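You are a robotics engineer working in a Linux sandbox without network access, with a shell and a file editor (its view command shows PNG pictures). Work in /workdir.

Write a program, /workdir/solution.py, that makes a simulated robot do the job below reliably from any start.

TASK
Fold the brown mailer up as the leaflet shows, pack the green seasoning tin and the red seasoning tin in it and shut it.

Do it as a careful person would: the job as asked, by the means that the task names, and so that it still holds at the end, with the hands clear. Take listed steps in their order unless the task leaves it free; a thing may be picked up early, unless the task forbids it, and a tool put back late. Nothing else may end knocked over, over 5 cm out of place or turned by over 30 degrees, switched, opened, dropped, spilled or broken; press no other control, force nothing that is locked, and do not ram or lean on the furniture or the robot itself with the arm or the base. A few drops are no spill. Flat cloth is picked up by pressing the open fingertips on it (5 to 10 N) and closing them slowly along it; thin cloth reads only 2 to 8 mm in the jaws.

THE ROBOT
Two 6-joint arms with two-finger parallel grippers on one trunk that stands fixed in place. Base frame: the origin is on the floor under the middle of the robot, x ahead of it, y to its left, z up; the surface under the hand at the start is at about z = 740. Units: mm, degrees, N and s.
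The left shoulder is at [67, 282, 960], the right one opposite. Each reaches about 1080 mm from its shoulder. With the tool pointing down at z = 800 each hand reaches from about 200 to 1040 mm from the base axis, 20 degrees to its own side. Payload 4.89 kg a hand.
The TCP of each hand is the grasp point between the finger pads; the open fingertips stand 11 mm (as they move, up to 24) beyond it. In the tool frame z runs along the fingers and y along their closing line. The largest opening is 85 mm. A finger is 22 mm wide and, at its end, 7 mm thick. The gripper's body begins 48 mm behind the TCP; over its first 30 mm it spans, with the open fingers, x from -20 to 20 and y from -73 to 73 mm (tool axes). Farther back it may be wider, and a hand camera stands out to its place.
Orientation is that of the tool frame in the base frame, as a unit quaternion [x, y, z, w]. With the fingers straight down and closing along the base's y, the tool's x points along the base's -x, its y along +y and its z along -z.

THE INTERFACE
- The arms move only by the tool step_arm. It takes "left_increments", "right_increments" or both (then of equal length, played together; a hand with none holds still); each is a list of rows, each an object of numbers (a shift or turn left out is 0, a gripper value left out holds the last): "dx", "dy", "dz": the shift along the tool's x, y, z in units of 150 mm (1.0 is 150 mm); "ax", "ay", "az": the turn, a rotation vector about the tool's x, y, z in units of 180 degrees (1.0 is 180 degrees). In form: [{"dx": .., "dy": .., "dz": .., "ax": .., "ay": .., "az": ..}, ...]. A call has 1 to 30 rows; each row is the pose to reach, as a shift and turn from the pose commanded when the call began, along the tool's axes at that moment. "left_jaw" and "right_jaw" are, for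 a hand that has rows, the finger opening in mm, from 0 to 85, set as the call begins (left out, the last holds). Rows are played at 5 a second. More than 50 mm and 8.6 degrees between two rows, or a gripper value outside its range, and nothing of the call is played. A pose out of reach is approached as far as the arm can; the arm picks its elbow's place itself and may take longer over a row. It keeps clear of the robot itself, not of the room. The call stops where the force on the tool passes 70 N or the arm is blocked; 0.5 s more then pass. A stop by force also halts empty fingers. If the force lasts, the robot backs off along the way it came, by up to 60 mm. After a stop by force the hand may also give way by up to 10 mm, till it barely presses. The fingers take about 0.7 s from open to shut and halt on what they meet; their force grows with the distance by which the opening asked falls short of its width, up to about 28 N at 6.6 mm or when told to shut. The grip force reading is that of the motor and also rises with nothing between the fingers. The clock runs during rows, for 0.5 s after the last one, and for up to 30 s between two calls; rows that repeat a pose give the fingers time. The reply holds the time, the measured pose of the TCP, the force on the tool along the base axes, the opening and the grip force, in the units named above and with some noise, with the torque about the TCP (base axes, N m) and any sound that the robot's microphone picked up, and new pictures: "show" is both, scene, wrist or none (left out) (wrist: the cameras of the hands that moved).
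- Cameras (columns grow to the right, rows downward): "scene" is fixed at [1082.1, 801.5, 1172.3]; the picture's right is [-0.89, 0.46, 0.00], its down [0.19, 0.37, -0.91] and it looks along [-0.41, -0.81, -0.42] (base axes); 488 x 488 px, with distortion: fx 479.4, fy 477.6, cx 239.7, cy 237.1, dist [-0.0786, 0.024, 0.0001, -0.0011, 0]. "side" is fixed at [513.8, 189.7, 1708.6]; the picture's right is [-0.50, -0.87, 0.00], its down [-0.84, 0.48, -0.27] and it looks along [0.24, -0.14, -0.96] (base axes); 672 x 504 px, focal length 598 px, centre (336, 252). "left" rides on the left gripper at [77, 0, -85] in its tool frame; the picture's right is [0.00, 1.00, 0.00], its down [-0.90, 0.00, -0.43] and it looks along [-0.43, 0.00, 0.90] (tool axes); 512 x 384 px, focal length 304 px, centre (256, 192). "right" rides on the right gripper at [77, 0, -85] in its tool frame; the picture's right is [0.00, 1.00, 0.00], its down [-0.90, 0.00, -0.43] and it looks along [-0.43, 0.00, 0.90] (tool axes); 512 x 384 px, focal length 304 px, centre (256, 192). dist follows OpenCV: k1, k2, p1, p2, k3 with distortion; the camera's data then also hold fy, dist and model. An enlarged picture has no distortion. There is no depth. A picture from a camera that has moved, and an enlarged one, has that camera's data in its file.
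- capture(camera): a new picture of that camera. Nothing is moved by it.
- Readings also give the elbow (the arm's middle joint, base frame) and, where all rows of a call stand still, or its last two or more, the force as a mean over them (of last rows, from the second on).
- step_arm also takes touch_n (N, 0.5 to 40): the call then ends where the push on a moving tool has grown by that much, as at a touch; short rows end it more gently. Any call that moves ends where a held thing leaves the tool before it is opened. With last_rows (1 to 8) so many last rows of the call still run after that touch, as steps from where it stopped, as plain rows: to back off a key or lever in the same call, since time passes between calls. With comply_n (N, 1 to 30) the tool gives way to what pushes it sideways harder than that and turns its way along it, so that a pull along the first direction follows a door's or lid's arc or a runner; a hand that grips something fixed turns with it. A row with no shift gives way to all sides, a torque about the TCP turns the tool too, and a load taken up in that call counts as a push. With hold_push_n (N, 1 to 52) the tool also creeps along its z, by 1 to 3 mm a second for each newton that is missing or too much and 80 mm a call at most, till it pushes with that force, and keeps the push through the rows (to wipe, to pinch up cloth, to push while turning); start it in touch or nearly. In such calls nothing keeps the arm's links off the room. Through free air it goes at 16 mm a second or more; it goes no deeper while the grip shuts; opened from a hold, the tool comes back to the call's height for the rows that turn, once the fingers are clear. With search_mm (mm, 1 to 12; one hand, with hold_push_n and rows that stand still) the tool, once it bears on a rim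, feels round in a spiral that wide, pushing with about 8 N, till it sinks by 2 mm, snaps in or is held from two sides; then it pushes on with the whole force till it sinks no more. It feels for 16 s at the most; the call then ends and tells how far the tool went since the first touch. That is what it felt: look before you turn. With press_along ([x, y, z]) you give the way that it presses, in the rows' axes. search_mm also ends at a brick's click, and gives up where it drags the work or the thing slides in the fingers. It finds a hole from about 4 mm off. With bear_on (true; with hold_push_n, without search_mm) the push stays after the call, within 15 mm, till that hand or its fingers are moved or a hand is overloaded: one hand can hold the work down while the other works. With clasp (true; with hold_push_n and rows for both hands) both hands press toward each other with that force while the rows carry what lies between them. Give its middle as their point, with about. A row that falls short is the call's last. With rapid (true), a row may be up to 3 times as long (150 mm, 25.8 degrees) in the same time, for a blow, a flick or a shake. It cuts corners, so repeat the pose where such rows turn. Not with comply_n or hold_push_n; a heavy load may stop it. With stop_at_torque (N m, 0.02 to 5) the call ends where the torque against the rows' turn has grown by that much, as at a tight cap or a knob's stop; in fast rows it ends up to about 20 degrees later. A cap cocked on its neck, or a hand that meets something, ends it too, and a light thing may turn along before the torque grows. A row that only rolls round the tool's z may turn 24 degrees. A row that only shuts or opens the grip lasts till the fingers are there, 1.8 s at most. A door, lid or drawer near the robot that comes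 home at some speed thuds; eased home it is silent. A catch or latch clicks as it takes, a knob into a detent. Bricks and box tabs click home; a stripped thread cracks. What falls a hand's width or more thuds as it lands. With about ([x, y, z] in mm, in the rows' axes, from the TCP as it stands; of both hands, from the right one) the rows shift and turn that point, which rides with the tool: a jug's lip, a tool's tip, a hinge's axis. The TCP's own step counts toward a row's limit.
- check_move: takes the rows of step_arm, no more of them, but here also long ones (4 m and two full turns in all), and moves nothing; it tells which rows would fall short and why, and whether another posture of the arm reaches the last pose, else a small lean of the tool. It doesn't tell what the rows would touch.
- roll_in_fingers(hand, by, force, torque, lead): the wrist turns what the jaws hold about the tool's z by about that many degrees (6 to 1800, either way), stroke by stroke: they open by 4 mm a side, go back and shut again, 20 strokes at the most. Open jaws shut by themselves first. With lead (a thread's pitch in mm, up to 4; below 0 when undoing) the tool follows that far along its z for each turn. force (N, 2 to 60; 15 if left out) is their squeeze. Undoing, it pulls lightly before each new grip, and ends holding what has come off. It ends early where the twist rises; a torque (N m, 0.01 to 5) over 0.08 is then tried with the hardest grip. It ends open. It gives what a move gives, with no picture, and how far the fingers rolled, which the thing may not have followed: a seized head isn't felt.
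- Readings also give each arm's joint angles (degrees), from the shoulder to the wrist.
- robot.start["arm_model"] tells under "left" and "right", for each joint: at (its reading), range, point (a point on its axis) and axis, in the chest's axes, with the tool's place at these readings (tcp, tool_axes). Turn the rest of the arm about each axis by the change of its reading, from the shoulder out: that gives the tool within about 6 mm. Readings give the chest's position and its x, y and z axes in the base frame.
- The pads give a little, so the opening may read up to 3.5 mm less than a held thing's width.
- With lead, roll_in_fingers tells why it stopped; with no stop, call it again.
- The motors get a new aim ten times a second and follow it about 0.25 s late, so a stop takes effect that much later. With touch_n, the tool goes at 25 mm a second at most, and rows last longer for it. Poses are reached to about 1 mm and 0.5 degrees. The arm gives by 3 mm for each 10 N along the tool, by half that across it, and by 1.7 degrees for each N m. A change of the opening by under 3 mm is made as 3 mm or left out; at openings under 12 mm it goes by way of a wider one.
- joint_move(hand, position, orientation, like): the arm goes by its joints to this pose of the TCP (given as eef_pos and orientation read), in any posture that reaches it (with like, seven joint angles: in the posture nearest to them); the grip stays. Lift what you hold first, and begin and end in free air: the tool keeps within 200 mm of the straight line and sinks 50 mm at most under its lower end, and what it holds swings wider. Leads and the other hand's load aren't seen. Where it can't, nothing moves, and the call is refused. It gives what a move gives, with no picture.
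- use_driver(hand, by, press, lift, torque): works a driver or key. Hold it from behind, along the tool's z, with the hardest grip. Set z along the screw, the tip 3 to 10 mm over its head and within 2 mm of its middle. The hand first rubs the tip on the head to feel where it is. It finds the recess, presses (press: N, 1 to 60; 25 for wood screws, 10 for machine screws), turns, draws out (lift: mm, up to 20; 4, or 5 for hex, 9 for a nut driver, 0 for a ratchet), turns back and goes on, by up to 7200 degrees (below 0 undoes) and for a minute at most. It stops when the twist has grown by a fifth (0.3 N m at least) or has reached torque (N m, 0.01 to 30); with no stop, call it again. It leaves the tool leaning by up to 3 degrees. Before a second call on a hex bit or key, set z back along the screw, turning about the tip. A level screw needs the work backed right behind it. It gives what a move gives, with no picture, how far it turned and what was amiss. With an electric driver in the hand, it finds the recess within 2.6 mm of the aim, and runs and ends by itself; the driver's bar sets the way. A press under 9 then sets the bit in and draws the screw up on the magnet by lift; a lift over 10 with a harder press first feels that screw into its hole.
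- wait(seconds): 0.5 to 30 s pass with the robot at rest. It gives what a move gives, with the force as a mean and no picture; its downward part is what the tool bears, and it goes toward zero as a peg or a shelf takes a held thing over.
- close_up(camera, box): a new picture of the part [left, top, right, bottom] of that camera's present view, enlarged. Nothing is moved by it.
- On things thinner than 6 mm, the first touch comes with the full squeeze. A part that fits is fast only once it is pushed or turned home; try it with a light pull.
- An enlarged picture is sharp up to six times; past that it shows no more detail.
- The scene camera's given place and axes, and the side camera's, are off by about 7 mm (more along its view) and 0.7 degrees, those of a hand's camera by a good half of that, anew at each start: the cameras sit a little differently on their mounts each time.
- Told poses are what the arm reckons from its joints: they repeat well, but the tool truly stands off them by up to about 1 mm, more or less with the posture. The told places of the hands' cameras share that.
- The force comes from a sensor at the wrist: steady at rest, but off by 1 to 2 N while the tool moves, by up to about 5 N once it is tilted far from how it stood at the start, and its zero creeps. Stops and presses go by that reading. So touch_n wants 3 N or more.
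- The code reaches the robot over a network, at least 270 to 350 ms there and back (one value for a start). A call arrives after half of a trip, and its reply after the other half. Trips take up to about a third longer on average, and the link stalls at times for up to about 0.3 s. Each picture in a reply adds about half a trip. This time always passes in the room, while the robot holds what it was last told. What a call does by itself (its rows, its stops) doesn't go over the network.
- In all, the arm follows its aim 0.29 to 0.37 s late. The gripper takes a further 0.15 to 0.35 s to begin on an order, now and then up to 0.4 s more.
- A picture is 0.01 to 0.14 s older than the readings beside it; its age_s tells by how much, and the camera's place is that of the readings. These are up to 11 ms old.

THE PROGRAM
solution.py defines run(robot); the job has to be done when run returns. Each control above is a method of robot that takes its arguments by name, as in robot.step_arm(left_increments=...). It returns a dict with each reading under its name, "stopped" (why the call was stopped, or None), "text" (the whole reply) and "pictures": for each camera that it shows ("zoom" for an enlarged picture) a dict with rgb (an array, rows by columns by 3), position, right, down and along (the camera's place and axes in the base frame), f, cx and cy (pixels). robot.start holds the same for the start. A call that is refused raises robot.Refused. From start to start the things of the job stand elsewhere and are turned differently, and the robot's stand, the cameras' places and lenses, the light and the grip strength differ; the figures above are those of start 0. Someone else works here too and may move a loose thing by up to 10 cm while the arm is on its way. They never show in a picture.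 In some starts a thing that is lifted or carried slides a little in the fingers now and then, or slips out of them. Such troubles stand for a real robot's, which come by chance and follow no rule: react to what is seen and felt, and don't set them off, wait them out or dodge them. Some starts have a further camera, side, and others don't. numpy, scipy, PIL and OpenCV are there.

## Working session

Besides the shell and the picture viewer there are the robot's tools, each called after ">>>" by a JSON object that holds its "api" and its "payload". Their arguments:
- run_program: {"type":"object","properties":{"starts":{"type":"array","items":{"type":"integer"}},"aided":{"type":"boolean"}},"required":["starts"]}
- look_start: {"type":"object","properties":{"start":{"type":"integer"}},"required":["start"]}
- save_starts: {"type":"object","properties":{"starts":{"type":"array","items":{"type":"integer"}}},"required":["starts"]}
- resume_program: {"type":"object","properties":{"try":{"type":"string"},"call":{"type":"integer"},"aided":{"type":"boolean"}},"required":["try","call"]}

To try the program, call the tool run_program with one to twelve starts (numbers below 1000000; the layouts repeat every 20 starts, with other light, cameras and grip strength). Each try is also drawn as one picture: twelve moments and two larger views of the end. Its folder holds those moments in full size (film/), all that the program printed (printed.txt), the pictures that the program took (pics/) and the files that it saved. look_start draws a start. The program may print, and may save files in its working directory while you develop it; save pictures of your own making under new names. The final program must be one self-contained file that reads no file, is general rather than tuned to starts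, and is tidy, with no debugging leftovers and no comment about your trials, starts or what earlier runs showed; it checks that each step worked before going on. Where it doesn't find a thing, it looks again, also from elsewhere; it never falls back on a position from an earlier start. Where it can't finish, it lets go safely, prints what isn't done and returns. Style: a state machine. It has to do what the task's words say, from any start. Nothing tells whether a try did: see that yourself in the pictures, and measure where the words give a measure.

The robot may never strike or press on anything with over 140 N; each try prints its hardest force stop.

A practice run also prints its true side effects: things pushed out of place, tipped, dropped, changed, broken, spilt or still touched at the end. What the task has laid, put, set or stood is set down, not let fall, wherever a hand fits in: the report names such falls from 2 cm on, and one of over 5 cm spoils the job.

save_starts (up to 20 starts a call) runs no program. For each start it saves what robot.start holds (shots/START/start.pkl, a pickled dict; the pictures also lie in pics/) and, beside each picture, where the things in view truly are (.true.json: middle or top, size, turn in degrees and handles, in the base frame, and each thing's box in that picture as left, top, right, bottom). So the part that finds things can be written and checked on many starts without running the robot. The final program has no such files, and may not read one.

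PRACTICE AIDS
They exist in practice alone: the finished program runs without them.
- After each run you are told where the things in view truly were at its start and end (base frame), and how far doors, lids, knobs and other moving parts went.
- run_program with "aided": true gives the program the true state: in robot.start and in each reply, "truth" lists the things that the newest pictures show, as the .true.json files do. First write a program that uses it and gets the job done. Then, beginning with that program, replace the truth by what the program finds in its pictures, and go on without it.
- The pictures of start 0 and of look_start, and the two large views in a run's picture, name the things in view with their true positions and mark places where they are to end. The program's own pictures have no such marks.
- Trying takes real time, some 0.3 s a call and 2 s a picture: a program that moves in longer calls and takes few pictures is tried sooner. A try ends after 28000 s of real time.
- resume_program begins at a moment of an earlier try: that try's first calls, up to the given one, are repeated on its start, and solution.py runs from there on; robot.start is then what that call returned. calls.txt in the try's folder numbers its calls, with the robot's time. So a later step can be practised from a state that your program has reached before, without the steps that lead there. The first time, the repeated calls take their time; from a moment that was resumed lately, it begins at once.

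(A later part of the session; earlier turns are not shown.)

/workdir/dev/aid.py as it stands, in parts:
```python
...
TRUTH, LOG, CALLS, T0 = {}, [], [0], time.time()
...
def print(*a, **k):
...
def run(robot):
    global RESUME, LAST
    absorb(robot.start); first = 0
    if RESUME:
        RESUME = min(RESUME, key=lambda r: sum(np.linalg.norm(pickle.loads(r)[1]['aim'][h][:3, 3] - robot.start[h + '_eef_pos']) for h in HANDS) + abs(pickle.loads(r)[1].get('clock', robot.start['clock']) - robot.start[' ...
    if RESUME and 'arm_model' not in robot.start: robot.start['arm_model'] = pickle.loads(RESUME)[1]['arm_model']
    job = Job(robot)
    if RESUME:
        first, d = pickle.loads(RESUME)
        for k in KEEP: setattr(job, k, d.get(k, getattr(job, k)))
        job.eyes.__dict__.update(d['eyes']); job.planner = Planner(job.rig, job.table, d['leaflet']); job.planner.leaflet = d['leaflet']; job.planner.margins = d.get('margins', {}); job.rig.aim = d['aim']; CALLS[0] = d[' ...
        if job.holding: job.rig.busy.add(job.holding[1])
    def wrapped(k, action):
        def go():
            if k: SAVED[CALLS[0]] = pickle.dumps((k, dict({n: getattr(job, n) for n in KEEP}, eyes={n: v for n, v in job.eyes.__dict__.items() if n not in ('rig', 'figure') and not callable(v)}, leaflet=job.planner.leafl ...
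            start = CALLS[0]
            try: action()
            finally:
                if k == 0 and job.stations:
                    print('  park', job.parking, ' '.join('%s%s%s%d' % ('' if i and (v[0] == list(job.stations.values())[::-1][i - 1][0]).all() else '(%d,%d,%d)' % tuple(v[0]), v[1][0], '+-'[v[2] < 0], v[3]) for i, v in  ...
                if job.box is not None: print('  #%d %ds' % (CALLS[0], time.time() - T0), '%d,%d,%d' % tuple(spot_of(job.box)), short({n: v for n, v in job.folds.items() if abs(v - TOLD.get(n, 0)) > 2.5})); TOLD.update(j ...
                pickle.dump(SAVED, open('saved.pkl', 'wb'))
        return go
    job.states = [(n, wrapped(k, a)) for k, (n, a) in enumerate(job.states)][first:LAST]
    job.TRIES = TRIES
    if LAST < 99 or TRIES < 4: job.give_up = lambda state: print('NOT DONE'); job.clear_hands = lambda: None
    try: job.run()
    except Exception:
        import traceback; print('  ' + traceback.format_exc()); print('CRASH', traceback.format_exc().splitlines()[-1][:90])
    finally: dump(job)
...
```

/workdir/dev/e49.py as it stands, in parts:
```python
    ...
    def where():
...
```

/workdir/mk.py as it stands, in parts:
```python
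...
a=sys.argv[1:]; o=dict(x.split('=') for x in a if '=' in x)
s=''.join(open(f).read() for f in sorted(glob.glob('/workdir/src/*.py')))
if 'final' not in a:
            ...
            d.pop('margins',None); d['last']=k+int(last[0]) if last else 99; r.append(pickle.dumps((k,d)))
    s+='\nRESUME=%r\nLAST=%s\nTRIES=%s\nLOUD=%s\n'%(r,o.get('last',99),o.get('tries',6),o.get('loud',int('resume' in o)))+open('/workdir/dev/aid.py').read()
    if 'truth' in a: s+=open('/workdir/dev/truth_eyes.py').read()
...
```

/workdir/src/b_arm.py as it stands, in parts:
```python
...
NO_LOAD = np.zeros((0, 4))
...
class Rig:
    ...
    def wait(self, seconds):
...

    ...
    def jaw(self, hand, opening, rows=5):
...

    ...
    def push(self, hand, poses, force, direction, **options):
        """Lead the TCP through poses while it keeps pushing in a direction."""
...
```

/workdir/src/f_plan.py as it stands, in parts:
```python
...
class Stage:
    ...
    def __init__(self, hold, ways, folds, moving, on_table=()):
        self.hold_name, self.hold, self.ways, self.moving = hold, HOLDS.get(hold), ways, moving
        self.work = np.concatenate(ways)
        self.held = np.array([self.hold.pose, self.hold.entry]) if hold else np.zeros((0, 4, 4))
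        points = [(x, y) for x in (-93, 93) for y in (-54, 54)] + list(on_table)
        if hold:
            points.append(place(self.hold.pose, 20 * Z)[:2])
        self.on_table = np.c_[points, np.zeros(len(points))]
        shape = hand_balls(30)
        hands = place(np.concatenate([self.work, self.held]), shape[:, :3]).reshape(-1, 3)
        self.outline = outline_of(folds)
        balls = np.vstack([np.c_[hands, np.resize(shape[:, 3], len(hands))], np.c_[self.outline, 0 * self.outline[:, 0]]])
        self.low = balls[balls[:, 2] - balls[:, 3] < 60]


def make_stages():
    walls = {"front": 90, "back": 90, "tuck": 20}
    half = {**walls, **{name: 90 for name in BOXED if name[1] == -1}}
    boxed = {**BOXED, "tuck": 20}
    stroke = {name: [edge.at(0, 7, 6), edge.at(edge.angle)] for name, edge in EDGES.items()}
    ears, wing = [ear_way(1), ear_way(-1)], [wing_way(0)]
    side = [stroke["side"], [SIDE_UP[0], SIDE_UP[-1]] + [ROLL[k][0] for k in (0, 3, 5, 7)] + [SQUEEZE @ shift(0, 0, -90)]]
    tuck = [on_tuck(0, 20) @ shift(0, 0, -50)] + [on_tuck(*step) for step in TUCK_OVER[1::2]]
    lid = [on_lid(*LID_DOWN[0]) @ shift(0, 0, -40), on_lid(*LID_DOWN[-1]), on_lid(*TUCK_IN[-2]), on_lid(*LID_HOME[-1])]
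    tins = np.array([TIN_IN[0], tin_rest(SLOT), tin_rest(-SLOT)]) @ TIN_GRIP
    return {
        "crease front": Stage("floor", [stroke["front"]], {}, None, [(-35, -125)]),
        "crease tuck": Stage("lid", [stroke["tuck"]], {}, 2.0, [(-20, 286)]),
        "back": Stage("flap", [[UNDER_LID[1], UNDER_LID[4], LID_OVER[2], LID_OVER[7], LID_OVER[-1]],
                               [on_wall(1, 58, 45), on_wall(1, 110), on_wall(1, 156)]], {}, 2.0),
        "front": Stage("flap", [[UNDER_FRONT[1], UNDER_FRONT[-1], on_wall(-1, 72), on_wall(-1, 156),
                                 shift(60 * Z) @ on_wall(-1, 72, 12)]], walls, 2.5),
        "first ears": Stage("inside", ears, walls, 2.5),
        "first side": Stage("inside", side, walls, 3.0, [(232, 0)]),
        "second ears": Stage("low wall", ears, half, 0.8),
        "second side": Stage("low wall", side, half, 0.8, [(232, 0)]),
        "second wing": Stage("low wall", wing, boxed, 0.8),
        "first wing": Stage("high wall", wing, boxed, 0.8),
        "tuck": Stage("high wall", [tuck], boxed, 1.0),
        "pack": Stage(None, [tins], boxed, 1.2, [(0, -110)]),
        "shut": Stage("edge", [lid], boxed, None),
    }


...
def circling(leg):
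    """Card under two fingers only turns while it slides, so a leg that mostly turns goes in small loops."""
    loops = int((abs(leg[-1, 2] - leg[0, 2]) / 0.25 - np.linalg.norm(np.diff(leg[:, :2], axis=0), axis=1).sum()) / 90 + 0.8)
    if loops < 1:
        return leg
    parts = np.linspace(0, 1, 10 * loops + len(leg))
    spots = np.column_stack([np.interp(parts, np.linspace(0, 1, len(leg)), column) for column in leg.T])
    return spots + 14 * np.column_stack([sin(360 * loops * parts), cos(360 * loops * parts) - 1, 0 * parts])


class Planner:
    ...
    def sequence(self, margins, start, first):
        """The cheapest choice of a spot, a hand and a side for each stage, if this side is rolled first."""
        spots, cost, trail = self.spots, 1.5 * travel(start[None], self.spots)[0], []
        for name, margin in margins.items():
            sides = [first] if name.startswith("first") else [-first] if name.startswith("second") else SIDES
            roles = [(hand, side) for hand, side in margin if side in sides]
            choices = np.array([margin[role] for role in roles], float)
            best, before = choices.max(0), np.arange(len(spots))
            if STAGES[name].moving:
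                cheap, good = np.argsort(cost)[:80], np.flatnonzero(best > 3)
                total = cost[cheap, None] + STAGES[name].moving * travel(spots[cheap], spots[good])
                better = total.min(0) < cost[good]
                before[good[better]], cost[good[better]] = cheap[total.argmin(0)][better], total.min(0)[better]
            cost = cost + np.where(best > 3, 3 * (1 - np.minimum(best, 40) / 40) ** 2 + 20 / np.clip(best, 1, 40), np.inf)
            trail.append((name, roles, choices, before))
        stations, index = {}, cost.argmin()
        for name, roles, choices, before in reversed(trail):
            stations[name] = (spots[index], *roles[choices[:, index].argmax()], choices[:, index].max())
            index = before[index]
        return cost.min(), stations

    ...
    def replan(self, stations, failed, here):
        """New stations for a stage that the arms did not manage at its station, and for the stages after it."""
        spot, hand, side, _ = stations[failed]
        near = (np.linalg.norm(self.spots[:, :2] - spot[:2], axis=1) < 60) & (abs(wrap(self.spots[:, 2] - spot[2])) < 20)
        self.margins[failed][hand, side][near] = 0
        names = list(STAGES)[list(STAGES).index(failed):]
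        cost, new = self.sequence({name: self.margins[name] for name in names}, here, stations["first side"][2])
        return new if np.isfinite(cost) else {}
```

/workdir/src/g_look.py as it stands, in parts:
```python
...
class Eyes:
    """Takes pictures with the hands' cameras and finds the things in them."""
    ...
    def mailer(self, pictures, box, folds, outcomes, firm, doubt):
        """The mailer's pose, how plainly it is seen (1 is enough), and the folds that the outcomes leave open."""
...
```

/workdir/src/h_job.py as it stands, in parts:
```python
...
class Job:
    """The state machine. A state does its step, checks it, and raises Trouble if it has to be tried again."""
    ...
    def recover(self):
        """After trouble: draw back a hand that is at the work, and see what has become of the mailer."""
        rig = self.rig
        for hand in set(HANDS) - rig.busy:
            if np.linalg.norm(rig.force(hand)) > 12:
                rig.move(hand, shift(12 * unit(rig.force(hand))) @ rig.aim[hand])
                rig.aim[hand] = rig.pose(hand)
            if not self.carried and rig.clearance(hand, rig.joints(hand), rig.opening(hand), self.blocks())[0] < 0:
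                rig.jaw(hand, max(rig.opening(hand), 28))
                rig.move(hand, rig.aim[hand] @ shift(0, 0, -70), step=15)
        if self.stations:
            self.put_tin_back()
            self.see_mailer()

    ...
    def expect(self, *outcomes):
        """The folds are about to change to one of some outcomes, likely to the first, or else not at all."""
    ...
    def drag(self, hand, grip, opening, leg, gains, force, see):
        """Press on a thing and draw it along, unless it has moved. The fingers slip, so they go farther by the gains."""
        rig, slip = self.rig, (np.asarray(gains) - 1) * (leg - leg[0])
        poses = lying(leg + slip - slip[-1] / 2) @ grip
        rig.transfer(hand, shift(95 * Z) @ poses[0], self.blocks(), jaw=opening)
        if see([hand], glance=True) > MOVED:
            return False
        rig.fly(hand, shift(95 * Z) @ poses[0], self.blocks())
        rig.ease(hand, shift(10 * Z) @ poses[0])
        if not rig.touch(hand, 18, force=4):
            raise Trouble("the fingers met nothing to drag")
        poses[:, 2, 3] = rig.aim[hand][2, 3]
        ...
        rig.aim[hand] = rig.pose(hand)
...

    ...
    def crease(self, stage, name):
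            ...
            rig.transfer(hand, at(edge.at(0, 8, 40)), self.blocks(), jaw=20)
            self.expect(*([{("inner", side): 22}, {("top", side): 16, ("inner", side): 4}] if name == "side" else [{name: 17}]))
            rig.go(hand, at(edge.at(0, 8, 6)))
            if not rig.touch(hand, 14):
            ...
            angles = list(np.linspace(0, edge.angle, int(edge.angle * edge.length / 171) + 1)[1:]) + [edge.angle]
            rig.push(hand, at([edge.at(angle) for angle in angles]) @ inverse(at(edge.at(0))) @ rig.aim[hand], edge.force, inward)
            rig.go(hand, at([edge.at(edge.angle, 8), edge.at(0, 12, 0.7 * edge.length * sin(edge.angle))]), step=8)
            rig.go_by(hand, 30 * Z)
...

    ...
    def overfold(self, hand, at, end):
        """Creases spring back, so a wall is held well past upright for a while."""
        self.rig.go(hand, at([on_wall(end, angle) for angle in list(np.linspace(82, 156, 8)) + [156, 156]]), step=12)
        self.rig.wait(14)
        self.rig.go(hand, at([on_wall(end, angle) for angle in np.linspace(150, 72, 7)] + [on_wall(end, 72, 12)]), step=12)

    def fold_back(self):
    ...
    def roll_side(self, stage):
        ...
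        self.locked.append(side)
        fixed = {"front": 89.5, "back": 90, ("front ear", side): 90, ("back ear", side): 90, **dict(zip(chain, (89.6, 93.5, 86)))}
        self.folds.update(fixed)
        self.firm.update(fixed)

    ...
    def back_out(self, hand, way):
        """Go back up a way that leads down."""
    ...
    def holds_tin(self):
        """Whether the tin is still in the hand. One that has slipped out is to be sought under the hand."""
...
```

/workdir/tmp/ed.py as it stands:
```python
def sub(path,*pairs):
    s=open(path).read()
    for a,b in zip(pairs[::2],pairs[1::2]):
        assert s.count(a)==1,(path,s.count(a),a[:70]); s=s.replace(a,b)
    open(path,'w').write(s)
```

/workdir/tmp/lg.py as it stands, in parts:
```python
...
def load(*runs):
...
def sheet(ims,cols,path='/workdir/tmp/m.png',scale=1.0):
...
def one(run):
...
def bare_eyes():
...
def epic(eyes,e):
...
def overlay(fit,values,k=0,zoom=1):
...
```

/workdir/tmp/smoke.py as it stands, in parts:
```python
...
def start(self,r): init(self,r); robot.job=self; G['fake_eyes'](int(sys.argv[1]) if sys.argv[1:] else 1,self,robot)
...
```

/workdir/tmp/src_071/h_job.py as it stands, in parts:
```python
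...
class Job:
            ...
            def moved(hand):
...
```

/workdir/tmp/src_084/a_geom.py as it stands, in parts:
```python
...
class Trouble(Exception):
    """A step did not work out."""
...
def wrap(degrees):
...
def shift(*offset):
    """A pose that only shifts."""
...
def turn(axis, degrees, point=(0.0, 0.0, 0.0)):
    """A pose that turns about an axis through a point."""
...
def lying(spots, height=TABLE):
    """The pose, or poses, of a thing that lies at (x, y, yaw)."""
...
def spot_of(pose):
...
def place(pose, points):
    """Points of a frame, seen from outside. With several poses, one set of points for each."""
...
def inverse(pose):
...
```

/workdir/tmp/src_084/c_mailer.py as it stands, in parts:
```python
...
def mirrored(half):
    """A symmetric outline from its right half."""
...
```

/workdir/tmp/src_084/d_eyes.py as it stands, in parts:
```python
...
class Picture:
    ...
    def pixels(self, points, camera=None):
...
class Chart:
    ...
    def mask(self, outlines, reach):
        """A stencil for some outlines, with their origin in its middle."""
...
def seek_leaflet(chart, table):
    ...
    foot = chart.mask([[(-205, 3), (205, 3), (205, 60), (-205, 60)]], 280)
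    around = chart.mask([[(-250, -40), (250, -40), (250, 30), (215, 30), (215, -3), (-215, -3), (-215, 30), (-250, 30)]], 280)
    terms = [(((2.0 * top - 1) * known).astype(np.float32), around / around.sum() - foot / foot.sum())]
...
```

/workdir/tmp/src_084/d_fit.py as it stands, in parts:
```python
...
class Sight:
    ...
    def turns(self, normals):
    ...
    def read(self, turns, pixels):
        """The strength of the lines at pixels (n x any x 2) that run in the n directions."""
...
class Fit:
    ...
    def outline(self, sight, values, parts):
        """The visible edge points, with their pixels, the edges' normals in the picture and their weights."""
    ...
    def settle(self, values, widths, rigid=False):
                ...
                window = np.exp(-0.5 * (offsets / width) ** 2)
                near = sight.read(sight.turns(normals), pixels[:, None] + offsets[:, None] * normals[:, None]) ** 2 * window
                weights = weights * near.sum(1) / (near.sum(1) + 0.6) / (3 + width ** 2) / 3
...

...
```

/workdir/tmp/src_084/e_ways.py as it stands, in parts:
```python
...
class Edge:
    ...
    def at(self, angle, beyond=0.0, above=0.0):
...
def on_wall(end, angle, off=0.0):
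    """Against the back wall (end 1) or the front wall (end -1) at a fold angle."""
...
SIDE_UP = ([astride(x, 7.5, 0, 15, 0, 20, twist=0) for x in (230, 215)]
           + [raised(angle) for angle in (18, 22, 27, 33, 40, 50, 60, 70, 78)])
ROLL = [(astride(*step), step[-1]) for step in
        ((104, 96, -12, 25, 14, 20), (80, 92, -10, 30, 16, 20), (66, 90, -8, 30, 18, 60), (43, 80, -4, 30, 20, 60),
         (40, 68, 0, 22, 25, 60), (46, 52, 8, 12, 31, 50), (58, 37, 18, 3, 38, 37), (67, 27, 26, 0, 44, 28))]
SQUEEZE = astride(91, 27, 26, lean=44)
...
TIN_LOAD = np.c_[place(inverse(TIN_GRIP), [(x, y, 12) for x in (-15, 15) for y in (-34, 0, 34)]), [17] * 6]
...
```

```bash
cd /workdir && cat > /tmp/e.py <<'EOF'
exec(open('/workdir/tmp/ed.py').read())
sub('src/d_eyes.py','''    around = chart.mask([[(-250, -40), (250, -40), (250, 30), (215, 30), (215, -3), (-215, -3), (-215, 30), (-250, 30)]], 280)''',
'''    around = chart.mask([mirrored([(250, -40), (250, 30), (215, 30), (215, -3)])], 280)''')
sub('src/d_fit.py','''                near = sight.read(sight.turns(normals), pixels[:, None] + offsets[:, None] * normals[:, None]) ** 2 * window''',
'''                across = pixels[:, None] + offsets[:, None] * normals[:, None]
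                near = sight.read(sight.turns(normals), across) ** 2 * window''')
sub('src/f_plan.py','''        balls = np.vstack([np.c_[hands, np.resize(shape[:, 3], len(hands))], np.c_[self.outline, 0 * self.outline[:, 0]]])''',
'''        radii = np.r_[np.resize(shape[:, 3], len(hands)), np.zeros(len(self.outline))]
        balls = np.c_[np.vstack([hands, self.outline]), radii]''',
'''    side = [stroke["side"], [SIDE_UP[0], SIDE_UP[-1]] + [ROLL[k][0] for k in (0, 3, 5, 7)] + [SQUEEZE @ shift(0, 0, -90)]]''',
'''    roll = [SIDE_UP[0], SIDE_UP[-1]] + [ROLL[k][0] for k in (0, 3, 5, 7)] + [SQUEEZE @ shift(0, 0, -90)]
    side = [stroke["side"], roll]''',
'''    loops = int((abs(leg[-1, 2] - leg[0, 2]) / 0.25 - np.linalg.norm(np.diff(leg[:, :2], axis=0), axis=1).sum()) / 90 + 0.8)''',
'''    length = np.linalg.norm(np.diff(leg[:, :2], axis=0), axis=1).sum()
    loops = int((abs(leg[-1, 2] - leg[0, 2]) / 0.25 - length) / 90 + 0.8)''',
'''            cost = cost + np.where(best > 3, 3 * (1 - np.minimum(best, 40) / 40) ** 2 + 20 / np.clip(best, 1, 40), np.inf)''',
'''            room = np.clip(best, 1, 40)
            cost = cost + np.where(best > 3, 3 * (1 - room / 40) ** 2 + 20 / room, np.inf)''',
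'''        near = (np.linalg.norm(self.spots[:, :2] - spot[:2], axis=1) < 60) & (abs(wrap(self.spots[:, 2] - spot[2])) < 20)
''','''        off = self.spots - spot
        near = (np.linalg.norm(off[:, :2], axis=1) < 60) & (abs(wrap(off[:, 2])) < 20)
''')
sub('src/h_job.py','''        """Press on a thing and draw it along, unless it has moved. The fingers slip, so they go farther by the gains."""''',
'''        """Press on a thing and draw it along, unless it has moved. The fingers slip, and go farther by the gains."""''',
'''            self.expect(*([{("inner", side): 22}, {("top", side): 16, ("inner", side): 4}] if name == "side" else [{name: 17}]))
''','''            if name == "side":
                self.expect({("inner", side): 22}, {("top", side): 16, ("inner", side): 4})
            else:
                self.expect({name: 17})
''',
'''            rig.push(hand, at([edge.at(angle) for angle in angles]) @ inverse(at(edge.at(0))) @ rig.aim[hand], edge.force, inward)
''','''            stroke = at([edge.at(angle) for angle in angles]) @ inverse(at(edge.at(0))) @ rig.aim[hand]
            rig.push(hand, stroke, edge.force, inward)
''',
'''        self.rig.go(hand, at([on_wall(end, angle) for angle in list(np.linspace(82, 156, 8)) + [156, 156]]), step=12)
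        self.rig.wait(14)
        self.rig.go(hand, at([on_wall(end, angle) for angle in np.linspace(150, 72, 7)] + [on_wall(end, 72, 12)]), step=12)
''','''        rig = self.rig
        rig.go(hand, at([on_wall(end, angle) for angle in [*np.linspace(82, 156, 8), 156, 156]]), step=12)
        rig.wait(14)
        rig.go(hand, at([on_wall(end, angle) for angle in np.linspace(150, 72, 7)] + [on_wall(end, 72, 12)]), step=12)
''',
'''        fixed = {"front": 89.5, "back": 90, ("front ear", side): 90, ("back ear", side): 90, **dict(zip(chain, (89.6, 93.5, 86)))}
''','''        fixed = {"front": 89.5, "back": 90, ("front ear", side): 90, ("back ear", side): 90}
        fixed.update(zip(chain, (89.6, 93.5, 86)))
''')
EOF
python3 /tmp/e.py; awk 'length>120{print FILENAME":"FNR": "length}' src/*.py
cat > tmp/unused.py <<'EOF'
import ast,glob,re,collections
s=''.join(open(f).read() for f in sorted(glob.glob('/workdir/src/*.py'))); t=ast.parse(s)
words=collections.Counter(n.id for n in ast.walk(t) if isinstance(n,ast.Name) and isinstance(n.ctx,ast.Load))+collections.Counter(n.attr for n in ast.walk(t) if isinstance(n,ast.Attribute) and isinstance(n.ctx,ast.Load))
for n in ast.walk(t):
    if isinstance(n,(ast.FunctionDef,ast.ClassDef)) and not words[n.name] and not n.name.startswith('__'): print('def',n.name)
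    if isinstance(n,ast.Name) and isinstance(n.ctx,ast.Store) and not words[n.id] and n.id!='_': print('name',n.id,n.lineno)
    if isinstance(n,ast.Attribute) and isinstance(n.ctx,ast.Store) and not words[n.attr]: print('attr',n.attr,n.lineno)
    if isinstance(n,ast.FunctionDef):
        loads={m.id for m in ast.walk(n) if isinstance(m,ast.Name) and isinstance(m.ctx,ast.Load)}
        for m in ast.walk(n):
            if isinstance(m,ast.Name) and isinstance(m.ctx,ast.Store) and m.id not in loads and m.id!='_': print('local',n.name,m.id)
        for a in n.args.args:
            if a.arg not in loads and a.arg!='self': print('arg',n.name,a.arg)
print([m.start() for m in re.finditer(r'\n\n\n\n',s)], [l for l in s.splitlines() if l.rstrip()!=l])
for i,l in enumerate(s.splitlines()):
    if l.startswith('# ---'): print(i,repr('\n'.join(s.splitlines()[i-3:i+1])[-110:]))
EOF
python3 tmp/unused.py; sed -n 1,149p src/d_eyes.py | grep -n '"""\|#' | cut -c1-150; sed -n 1,95p src/d_fit.py | grep -n '"""\|#' | cut -c1-150
```

```text
arg brown seen
arg feature seen
arg parts joints
arg edges parts
[20874] []
27 'ut coming too near something."""\n\n\n# ---------------------------------------------------------------- geometry'
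141 '   return np.sqrt(nearest)\n\n\n# ---------------------------------------------------------------- arms and hands'
466 '\n\n\n# ---------------------------------------------------------------- the things'
551 '(-210, 50, 0), (210, 195, 110))]\n\n\n# ---------------------------------------------------------------- pictures'
732 "=150)\n\n\n# ---------------------------------------------------------------- fitting a thing's edges to pictures"
962 "4))\n\n# ---------------------------------------------------------------- the hands' ways, in the mailer's frame"
1136 'HALF_TURN = turn(Z, 180)\n\n\n# ---------------------------------------------------------------- where to work'
1388 ' new if np.isfinite(cost) else {}\n\n\n# ---------------------------------------------------------------- looking'
1555 'tcp, fit.quality(values, 60) / 0.4\n\n# ---------------------------------------------------------------- the job'
2:# ---------------------------------------------------------------- pictures
9:    """A picture of a hand's camera in log colours, with the robot masked out."""
34:        """Take the camera's colour cast out, and find where neither the robot nor its rim is seen."""
45:        """The values of an image at pixels (any shape x 2); zero outside."""
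53:    """The log colour of something grey in these pictures of one camera."""
62:    """What some pictures show at one height, seen from above."""
77:        """A feature of the colours, averaged over the pictures; zero where nothing was seen."""
82:        """A stencil for some outlines, with their origin in its middle."""
90:        """The spot at which stencils agree best with their features, and the score there."""
114:    """From -1 for white and grey things to 1 for wood and card."""
119:    """Card is a paler brown than the wood around it."""
126:    """The feature that tells a tin's rim of this colour."""
136:    """The band just inside a stencil's edge and the one just outside, each with a sum of one."""
3:# ---------------------------------------------------------------- fitting a thing's edges to pictures
6:    """The sharp lines of an image, sorted by their direction. Soft ones, like the wood's grain, are left out."""
31:        """The strength of the lines at pixels (n x any x 2) that run in the n directions."""
37:    """Points on an outline, and the directions out of it there."""
49:    """The mailer's cut edges, creases and slots. Its parts are the panels, and its joints are their creases."""
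76:        """What an eye sees: the part of each point, its flat place, the edge's direction and its weight."""
```

```bash
cd /workdir && for f in src/*.py; do python3 - "$f" <<'EOF'
import sys
p=sys.argv[1]; s=open(p).read().strip('\n')+'\n'
open(p,'w').write(s if 'a_geom' in p else '\n\n'+s)
EOF
done; python3 tmp/unused.py | grep -c "^\[\]"; sleep 420; pgrep -f dry.py; cat tmp/dryall.out | cut -c1-260
```

```text
1
0 45s calls 478 m31 spots 2 []
1 32s calls 493 m22 spots 5 []
2 41s calls 465 m30 spots 3 []
3 36s calls 519 m14 spots 5 []
4 35s calls 470 m37 spots 3 []
5 49s calls 480 m22 spots 2 ['view tu [10 10 10 10] 7']
6 34s calls 493 m22 spots 4 []
7 50s calls 483 m16 spots 4 []
8 43s calls 444 m32 spots 2 []
9 32s calls 475 m25 spots 3 []
10 54s calls 488 m28 spots 3 []
11 37s calls 495 m33 spots 4 []
12 40s calls 487 m33 spots 4 []
13 38s calls 455 m27 spots 2 []
14 26s calls 470 m31 spots 4 []
15 48s calls 462 m15 spots 2 []
16 38s calls 487 m12 spots 3 []
17 50s calls 491 m32 spots 4 []
18 39s calls 505 m36 spots 4 []
19 41s calls 464 m26 spots 2 []
```

```bash
cd /workdir && cat > dev/e60.py <<'EOF'

# practice: let tins fall at chosen places, and spoil beliefs
DROPS = {'green': [0, 2], 'red': [3]}
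SPOIL = {'green', 'red', 'shut'}
_put = Job.put_tin_in
def put(self, hand, way):
    colour = self.carried[0]
    if not DROPS[colour]: return _put(self, hand, way)
    k = DROPS[colour].pop(0); self.rig.go(hand, way[:k + 1], step=10)
    self.rig.jaw(hand, 64); self.rig.jaw(hand, 40); self.rig.load[hand] = NO_LOAD; self.holds_tin(); self.back_out(hand, way)
    raise Trouble('practice drop at %d' % k)
Job.put_tin_in = put
_pick = Job.pick
def pick(self, colour, hand):
    if colour in SPOIL: SPOIL.discard(colour); self.tins[colour] = shift(*((-70, 70, 0) if colour == 'green' else (80, 55, 0))) @ self.tins[colour] @ turn(Z, 30)
    print('  pick', colour, 'in box frame', spot_of(inverse(self.box) @ self.tins[colour]), [(spot_of(inverse(self.box) @ lying((*t['centre'][:2], t['yaw']))), round(t['centre'][2])) for t in TRUTH['fresh'] if t['name'] == 'seasoning tin'])
    _pick(self, colour, hand)
Job.pick = pick
_hold = Job.hold
def hold(self, name, *a, **k):
    if name == 'edge' and 'shut' in SPOIL: SPOIL.discard('shut'); self.box = shift(-60, 75, 0) @ self.box @ turn(Z, 20)
    _hold(self, name, *a, **k)
Job.hold = hold
EOF
./mk.py && OMP_NUM_THREADS=1 python3 tmp/smoke.py 2>&1 | head -2 | cut -c1-200; ./mk.py resume=085_start23:571 loud=0 e60
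```

```text
2399 lines
plain [1.5 1.8 1.8 2.3]
calls 493 []
2422 lines
```

>>> {"api": "resume_program", "payload": {"try": "085_start23", "call": 571, "aided": true}}

```text
start 23: the program ran to its end; ended at 1966 s after 24 calls; force stops 0; side effects: tin board was pushed out of place; tin mild is still touched; picture: runs/086_start23/film.png
truly, at the start (base frame, mm): brown mailer middle [361.0, 694.0, 741.0], turned -97.0 degrees; seasoning tin middle [381.0, 298.0, 756.0], turned 31.0 degrees; brown mailer inside top [365.0, 693.0, 743.0], turned -97.0 degrees; seasoning tin middle [330.0, 384.0, 756.0], turned 31.0 degrees; brown mailer right inner wall middle [337.0, 501.0, 741.0], turned to 0.0 degrees (shut 90.0, open 0.0); brown mailer right wall top middle [341.0, 535.0, 741.0], turned to 0.0 degrees (shut 90.0, open 0.0); brown mailer right outer wall middle [346.0, 570.0, 741.0], turned to -0.0 degrees (shut 90.0, open 0.0); brown mailer right back ear middle [430.0, 571.0, 741.0], turned to 0.0 degrees (shut 90.0, open 0.0); prep board middle [356.0, 341.0, 743.0], turned 31.0 degrees; brown mailer right front ear middle [263.0, 591.0, 741.0], turned to -0.0 degrees (shut 90.0, open 0.0); brown mailer right lid wing middle [516.0, 569.0, 741.0], turned to 0.0 degrees (shut 90.0, open 0.0); brown mailer back wall middle [446.0, 684.0, 741.0], turned to -0.0 degrees (shut 90.0, open 0.0); brown mailer front wall middle [276.0, 704.0, 741.0], turned to 0.0 degrees (shut 90.0, open 0.0); brown mailer lid middle [529.0, 673.0, 741.0], turned to -0.0 degrees (shut 90.0, open 0.0); brown mailer tuck flap middle [608.0, 664.0, 741.0], turned to -0.0 degrees (shut 90.0, open 0.0); brown mailer left back ear middle [458.0, 797.0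, 741.0], turned to 0.0 degrees (shut 90.0, open 0.0)
truly, at the end (base frame, mm): brown mailer middle [550.0, 200.0, 741.0], turned -76.0 degrees; seasoning tin middle [745.0, 211.0, 816.0], turned 31.0 degrees; brown mailer inside top [554.0, 201.0, 743.0], turned -76.0 degrees; seasoning tin middle [695.0, 295.0, 756.0], turned 31.0 degrees; prep board middle [723.0, 252.0, 743.0], turned 31.0 degrees; brown mailer lid middle [619.0, 217.0, 854.0], turned to -18.8 degrees (shut 90.0, open 0.0); brown mailer right lid wing middle [617.0, 136.0, 862.0], turned to 98.4 degrees (shut 90.0, open 0.0); brown mailer back wall middle [602.0, 213.0, 773.0], turned to 89.7 degrees (shut 90.0, open 0.0); brown mailer tuck flap middle [615.0, 216.0, 922.0], turned to 68.6 degrees (shut 90.0, open 0.0); brown mailer right back ear middle [601.0, 120.0, 772.0], turned to 89.5 degrees (shut 90.0, open 0.0); brown mailer left lid wing middle [580.0, 288.0, 862.0], turned to 99.2 degrees (shut 90.0, open 0.0); brown mailer right wall top middle [571.0, 113.0, 804.0], turned to 93.5 degrees (shut 90.0, open 0.0); brown mailer right inner wall middle [570.0, 116.0, 773.0], turned to 85.9 degrees (shut 90.0, open 0.0); brown mailer right outer wall middle [572.0, 110.0, 773.0], turned to 89.6 degrees (shut 90.0, open 0.0); brown mailer left back ear middle [558.0, 295.0, 772.0], turned to 89.5 degrees (shut 90.0, open 0.0); brown mailer left wall top middle [528.0, 288.0, 804.0], turned to 93.4 degrees (shut 90.0, open 0.0)
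truly, parts that move: brown mailer right inner wall turns from 90 (shut) to 0 (open) degrees: 0 at the start, 0 to 109.5 on the way, 85.9 at the end; brown mailer right wall top turns from 90 (shut) to 0 (open) degrees: 0 at the start, 0 to 99.3 on the way, 93.5 at the end; brown mailer right outer wall turns from 90 (shut) to 0 (open) degrees: -0 at the start, -0.1 to 90.4 on the way, 89.6 at the end; brown mailer right back ear turns from 90 (shut) to 0 (open) degrees: 0 at the start, -32.8 to 152.1 on the way, 89.5 at the end; brown mailer right front ear turns from 90 (shut) to 0 (open) degrees: -0 at the start, -36.4 to 153.2 on the way, 89.5 at the end; brown mailer right lid wing turns from 90 (shut) to 0 (open) degrees: 0 at the start, 0 to 167.3 on the way, 98.4 at the end; brown mailer back wall turns from 90 (shut) to 0 (open) degrees: -0 at the start, -0 to 149.4 on the way, 89.7 at the end; brown mailer front wall turns from 90 (shut) to 0 (open) degrees: 0 at the start, 0 to 150.4 on the way, 89.8 at the end
CRASH numpy.linalg.LinAlgError: 0-dimensional array given. Array must be at least two-dimensiona
```

```bash
cd /workdir && python3 - <<'EOF'
exec(open('/workdir/tmp/ed.py').read())
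sub('dev/aid.py',"job.rig.aim = d['aim'];","job.rig.aim = d['aim']; job.rig.table = job.table;")
EOF
./mk.py resume=085_start23:571 loud=0 e60
```

```text
2422 lines
```

>>> {"api": "resume_program", "payload": {"try": "085_start23", "call": 571, "aided": true}}

```text
start 23: the program ran to its end; ended at 2446 s after 196 calls; force stops 0; side effects: tin board was pushed out of place; tin mild was dropped, not set down; seasoning tin was let fall 5 cm into its place; picture: runs/087_start23/film.png
truly, at the start (base frame, mm): brown mailer middle [361.0, 694.0, 741.0], turned -97.0 degrees; seasoning tin middle [381.0, 298.0, 756.0], turned 31.0 degrees; brown mailer inside top [365.0, 693.0, 743.0], turned -97.0 degrees; seasoning tin middle [330.0, 384.0, 756.0], turned 31.0 degrees; brown mailer right inner wall middle [337.0, 501.0, 741.0], turned to 0.0 degrees (shut 90.0, open 0.0); brown mailer right wall top middle [341.0, 535.0, 741.0], turned to 0.0 degrees (shut 90.0, open 0.0); brown mailer right outer wall middle [346.0, 570.0, 741.0], turned to -0.0 degrees (shut 90.0, open 0.0); brown mailer right back ear middle [430.0, 571.0, 741.0], turned to 0.0 degrees (shut 90.0, open 0.0); prep board middle [356.0, 341.0, 743.0], turned 31.0 degrees; brown mailer right front ear middle [263.0, 591.0, 741.0], turned to -0.0 degrees (shut 90.0, open 0.0); brown mailer right lid wing middle [516.0, 569.0, 741.0], turned to 0.0 degrees (shut 90.0, open 0.0); brown mailer back wall middle [446.0, 684.0, 741.0], turned to -0.0 degrees (shut 90.0, open 0.0); brown mailer front wall middle [276.0, 704.0, 741.0], turned to 0.0 degrees (shut 90.0, open 0.0); brown mailer lid middle [529.0, 673.0, 741.0], turned to -0.0 degrees (shut 90.0, open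 0.0); brown mailer tuck flap middle [608.0, 664.0, 741.0], turned to -0.0 degrees (shut 90.0, open 0.0); brown mailer left back ear middle [458.0, 797.0, 741.0], turned to 0.0 degrees (shut 90.0, open 0.0)
truly, at the end (base frame, mm): brown mailer middle [551.0, 200.0, 741.0], turned -76.0 degrees; seasoning tin middle [478.0, 185.0, 786.0], turned -166.0 degrees; brown mailer inside top [554.0, 201.0, 743.0], turned -76.0 degrees; seasoning tin middle [678.0, 317.0, 756.0], turned 32.0 degrees; brown mailer left lid wing middle [580.0, 288.0, 862.0], turned to 99.2 degrees (shut 90.0, open 0.0)
truly, parts that move: brown mailer right inner wall turns from 90 (shut) to 0 (open) degrees: 0 at the start, 0 to 85.9 on the way, 85.9 at the end; brown mailer right wall top turns from 90 (shut) to 0 (open) degrees: 0 at the start, 0 to 94.7 on the way, 93.5 at the end; brown mailer right outer wall turns from 90 (shut) to 0 (open) degrees: -0 at the start, -0 to 89.8 on the way, 89.6 at the end; brown mailer right back ear turns from 90 (shut) to 0 (open) degrees: 0 at the start, 0 to 89.5 on the way, 89.5 at the end; brown mailer right front ear turns from 90 (shut) to 0 (open) degrees: -0 at the start, -0 to 89.5 on the way, 89.5 at the end; brown mailer right lid wing turns from 90 (shut) to 0 (open) degrees: 0 at the start, 0 to 98.4 on the way, 98.4 at the end; brown mailer back wall turns from 90 (shut) to 0 (open) degrees: -0 at the start, -0 to 89.7 on the way, 89.7 at the end; brown mailer front wall turns from 90 (shut) to 0 (open) degrees: 0 at the start, 0 to 90 on the way, 90 at the end
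trouble (pack the green tin): practice drop at 0
trouble (pack the green tin): the green tin is not found
trouble (pack the green tin): the green tin is not found
trouble (pack the green tin): the green tin is not found
trouble (pack the green tin): the green tin is not found
trouble (pack the green tin): the green tin is not found
trouble (put the board back): neither hand can move the thing on
NOT DONE: pack the green tin; pack the red tin; shut the lid; put the board back
```

```bash
cd /workdir; cat tmp/dry.py
```

```text
exec(open('/workdir/tmp/lg.py').read())
import time,traceback,inspect
LAY=pickle.load(open('/workdir/tmp/layouts.pkl','rb'))
class Fake:
    class Refused(Exception): pass
    def __init__(s,n):
        s.start=pickle.load(open('/workdir/shots/%d/start.pkl'%n,'rb')); s.arms={h:Arm(s.start,h) for h in HANDS}; s.r=dict(s.start); s.calls=0; s.rows=0; s.cmd={}; s.notes=[]; s.caps=0
        for h in HANDS:
            s.cmd[h]=shift(s.r[h+'_eef_pos']); s.cmd[h][:3,:3]=Rotation.from_quat(s.r[h+'_orientation']).as_matrix()
    def reply(s,**k): s.calls+=1; return dict(s.r,**{'stopped':None,'text':'',**k})
    def wait(s,seconds): return s.reply()
    def capture(s,camera): s.caps+=1; return s.reply()
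    def step_arm(s,**a):
        h='left' if 'left_increments' in a else 'right'; P=[]; who=[f.name for f in traceback.extract_stack()]
        for r in a[h+'_increments']:
            T=shift(r['dx']*150,r['dy']*150,r['dz']*150); T[:3,:3]=Rotation.from_rotvec(vec(r['ax'],r['ay'],r['az'])*np.pi).as_matrix(); P.append(s.cmd[h]@T)
        s.rows+=len(P); stop=None; text=''
        if 'touch_n' in a and 'touch' in who: P=[shift(0,0,8)@P[-1]]; stop='touch'
        j,room=s.arms[h].solve(np.array([s.cmd[h]]+P)); where=[w for w in who if hasattr(Job,w) or hasattr(Eyes,w)][-2:]
        if room[1:].min()<0: s.notes.append('%s reach %.0f %s'%(h,room[1:].min(),where))
        if abs(np.diff(j,axis=0)).max()>60: s.notes.append('%s jump %s'%(h,where))
        if s.job.planner:
            shape=hand_balls(30); c,rad=s.arms[h].balls(j[1:],shape); o=s.job.rig.balls(other(h)); k=len(shape)-3
            m={'room':(distance(c,s.job.planner.blocks)-rad).min(),'arms':min(apart(c[:,k:],rad[k:],*o).min(),apart(c,rad,o[0][k:],o[1][k:]).min()),'table':(c[:,k:,2]-rad[k:]).min()-TABLE,'hands':apart(c,rad,*o).min()+12}
            for key,v in m.items():
                if v<0: s.notes.append('%s %s %.0f %s'%(h,key,v,where))
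        s.cmd[h]=P[-1]; s.r[h+'_eef_pos']=P[-1][:3,3].tolist(); s.r[h+'_orientation']=Rotation.from_matrix(P[-1][:3,:3]).as_quat().tolist(); s.r[h+'_joint angles']=np.insert(j[-1],2,0).tolist()
        s.r[h+'_contact_force']=[0,0,a['hold_push_n'] if a.get('bear_on') else 0]
        if h+'_jaw' in a:
            w=a[h+'_jaw']; s.r[h+'_grip_width']=9.1 if w<9 and ('hold' in who or 'roll_side' in who) and 'transfer' not in who else 3.1 if w==0 and 'fold_tuck' in who and 'hold' not in who else 54 if w==40 and 'pick' in who else w
        if 'roll_side' in who and a.get('hold_push_n',0)>40: text='heard: click, click'
        return s.reply(stopped=stop,text=text)
def fake_eyes(n,job,robot):
    l=LAY[n]; rng=np.random.default_rng(n+SEED)
    def layout(self):
        for h in HANDS: self.rig.fly(h,tool((440,310*self.rig.arms[h].side,1250),-Z,-X,85),[],jaw=85)
        return lying(l['table']+rng.normal(0,1,3)*(5,5,.5)),lying(l['leaflet']+rng.normal(0,1,3)*(4,4,1)),l['blank'].copy(),l['board'].copy()
    Eyes.layout=layout; Eyes.capture=lambda self,hand:self.rig.call('capture',camera=hand)
    Eyes.mailer=lambda self,p,box,folds,*a,**k:(box@lying(rng.normal(0,1,3)*(1,1,.3),0),1.5,{})
    Eyes.board=lambda self,p,pose,d:(pose,1.5); Eyes.calibrate=lambda self,p,box:box; Eyes.held_tin=lambda self,p,c:(TIN_GRIP,2)
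    Eyes.tin=lambda self,p,c,pose,d:(lying(job.board,TABLE+7)@shift(0,50 if c=='red' else -50,0)@turn(Z,90) if gap(pose,lying(job.board,TABLE+7))[0]<20 else pose,2)
    class P:
        def __init__(s,h): s.hand=h; s.camera=job.rig.pose(h)@job.eyes.mounts[h]; s.opening=job.rig.opening(h); s.others=job.rig.balls(other(h))
    Eyes.capture=lambda self,hand:self.rig.call('capture',camera=hand) and P(hand)
    if os.path.exists('/workdir/tmp/dry_more.py'): exec(open('/workdir/tmp/dry_more.py').read(),{**globals(),**locals()})
SEED=int(os.environ.get('SEED',0))
_p=print
def print(*a,**k):
    if a[0]!='done:': _p('  ',*(a[:1] if a[0]=='NOT DONE:' else a),**k)
for n in map(int,sys.argv[1:]):
    t=time.time(); robot=Fake(n); job=robot.job=Job(robot); fake_eyes(n,job,robot); job.TRIES=int(os.environ.get('TRIES',1))
    job.give_up=lambda s:None
    try: job.run()
    except Exception: traceback.print_exc()
    _p(n,'%.0fs calls %d m%d spots %d'%(time.time()-t,robot.calls,min(v[3] for v in job.stations.values()) if job.stations else 0,len({tuple(v[0]) for v in (job.stations or {}).values()})),robot.notes[:9],flush=True)
```

```bash
cd /workdir && cat > /tmp/a.py <<'EOF'
exec(open('/workdir/tmp/lg.py').read())
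import time
eyes=bare_eyes(); rng=np.random.default_rng(0); ims=[]
for run in ('085_start23','085_start21','085_start30','085_start45','085_start55','085_start42','085_start32'):
    L=one(run)
    for i,e in enumerate(L):
        if e['what']=='held_tin':
            s=L[i-1]['seen'][-1]; eyes.fixes,eyes.doubt=s['fixes'],s['doubt']; box,folds,_,firm,_=s['args']
            t=[t for x in L[:i+1] for t in x['truth'] or [] if t['name']=='brown mailer'][-1]; true=lying((*t['centre'][:2],t['yaw']))
            e['balls']=list(e['balls'])+[(place(e['pose'],TIN_LOAD[:,:3]),TIN_LOAD[:,3]+3)]
            out=[]
            for d in (np.eye(4),lying((30,20,5),0),lying((-50,60,-15),0),lying((5,-40,0),0)):
                b,q,_=eyes.mailer([epic(eyes,e)],box@d,folds,[],firm,0); out.append('%s q%.2f'%(spot_of(inverse(true)@b).round(),q))
                if len(out)==1 and len(ims)<4: ims.append(overlay(*Eyes.last))
            print(run[-2:],e['call'],*out)
sheet(ims,2,scale=0.9)
EOF
OMP_NUM_THREADS=1 python3 /tmp/a.py; sed -n 8,50p src/d_eyes.py
```

```text
23 597 [ 0.  1. -0.] q1.34 [ 0.  1. -0.] q1.34 [-0.  0. -0.] q1.33 [ 0.  0. -0.] q1.34
23 649 [-0.  1. -0.] q1.24 [-0.  1. -0.] q1.24 [-0.  1. -0.] q1.24 [-0.  1. -0.] q1.24
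23 689 [-0.  1. -0.] q1.21 [-0.  1. -0.] q1.21 [-0.  1. -0.] q1.23 [-0.  1. -0.] q1.21
21 533 [-0.  1.  0.] q1.31 [-0.  1.  0.] q1.32 [-0.  2.  0.] q1.31 [-0.  1.  0.] q1.31
21 557 [-0.  2. -0.] q1.28 [-0.  2. -0.] q1.28 [-1.  2. -0.] q1.29 [-0.  2. -0.] q1.28
30 521 [-0. -0.  1.] q1.09 [ 0. -0.  1.] q1.09 [ 0. -0.  1.] q1.09 [ 0. -0.  1.] q1.10
30 548 [-0. -1.  0.] q1.09 [-0. -1.  1.] q1.06 [-0. -1.  1.] q1.07 [-0. -1.  1.] q1.06
45 508 [-1.  0. -0.] q1.08 [-1. -0. -0.] q1.10 [-1. -0. -0.] q1.12 [-1. -1. -0.] q1.11
45 536 [-1.  2.  0.] q1.17 [-1.  2.  0.] q1.19 [-1.  2.  0.] q1.21 [-1.  2.  0.] q1.20
55 493 [ 0.  1. -0.] q1.12 [ 0.  1. -0.] q1.12 [ 0.  1. -0.] q1.11 [ 0.  1. -0.] q1.12
55 521 [ 0.  4. -0.] q1.20 [ 0.  3. -0.] q1.15 [ 0.  4. -0.] q1.18 [ 0.  3. -0.] q1.16
42 501 [-0.  1.  0.] q1.34 [-0.  1.  0.] q1.34 [-0.  1.  0.] q1.34 [-0.  1.  0.] q1.34
42 531 [-1.  1.  0.] q1.15 [-1.  1.  0.] q1.16 [-1.  0.  0.] q1.15 [-1.  0.  0.] q1.17
32 516 [1. 3. 0.] q1.14 [1. 3. 0.] q1.12 [1. 3. 0.] q1.13 [1. 3. 0.] q1.14
32 543 [1. 4. 0.] q1.09 [1. 4. 1.] q1.09 [1. 4. 0.] q1.10 [1. 4. 0.] q1.09

class Picture:
    """A picture of a hand's camera in log colours, with the robot masked out."""

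    def __init__(self, hand, data, tcp, balls):
        self.hand, self.tcp = hand, tcp
        self.f, self.centre = data["f"], vec(data["cx"], data["cy"])
        self.told = shift(data["position"])
        self.told[:3, :3] = np.column_stack([data["right"], data["down"], data["along"]])
        self.camera = self.told
        self.rgb = data["rgb"].astype(np.float32)
        self.colours = np.log(cv2.GaussianBlur(self.rgb, (0, 0), 0.7) + 4)
        height, width = self.rgb.shape[:2]
        rays = np.dstack([(np.mgrid[:height:4, :width:4][::-1].transpose(1, 2, 0) + 2 - self.centre) / self.f,
                          np.ones((height // 4, width // 4))])
        rays /= np.linalg.norm(rays, axis=2, keepdims=True)
        off = np.full(rays.shape[:2], np.inf)
        for centres, radii in balls:
            centres = place(inverse(self.told), centres)
            seen = np.linalg.norm(centres, axis=1) > radii + 45
            ahead = np.maximum(rays @ centres[seen].T, 0)
            off = np.minimum(off, (np.sqrt((centres[seen] ** 2).sum(1) - ahead ** 2) - radii[seen]).min(2))
        self.off_robot = np.repeat(np.repeat(off, 4, 0), 4, 1)
        self.clear = framed((self.off_robot > 0) & (self.colours.max(2) > np.log(34)))
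        self.open = self.clear

    def balance(self, grey):
        """Take the camera's colour cast out, and find where neither the robot nor its rim is seen."""
        self.colours = self.colours - grey
        dull = (brown(self.colours) < 0) | (self.colours.max(2) < np.log(30))
        robot = ndimage.binary_opening((self.off_robot < 22) & dull, iterations=2) | (self.off_robot < -8)
        self.open = framed(~ndimage.binary_dilation(robot, iterations=5))

    def pixels(self, points, camera=None):
        local = place(inverse(self.camera if camera is None else camera), points)
        return local[..., :2] / np.maximum(local[..., 2:], 1e-3) * self.f + self.centre

    def sample(self, image, pixels):
        """The values of an image at pixels (any shape x 2); zero outside."""
        flat = np.clip(pixels.reshape(-1, 2) - 0.5, -9, 9999).astype(np.float32)
        rows = np.resize(flat, (len(flat) // 1000 + 1, 1000, 2))
        values = cv2.remap(image.astype(np.float32), rows, None, cv2.INTER_LINEAR)
        return values.reshape(-1, *image.shape[2:])[:len(flat)].reshape(pixels.shape[:-1] + image.shape[2:])
```

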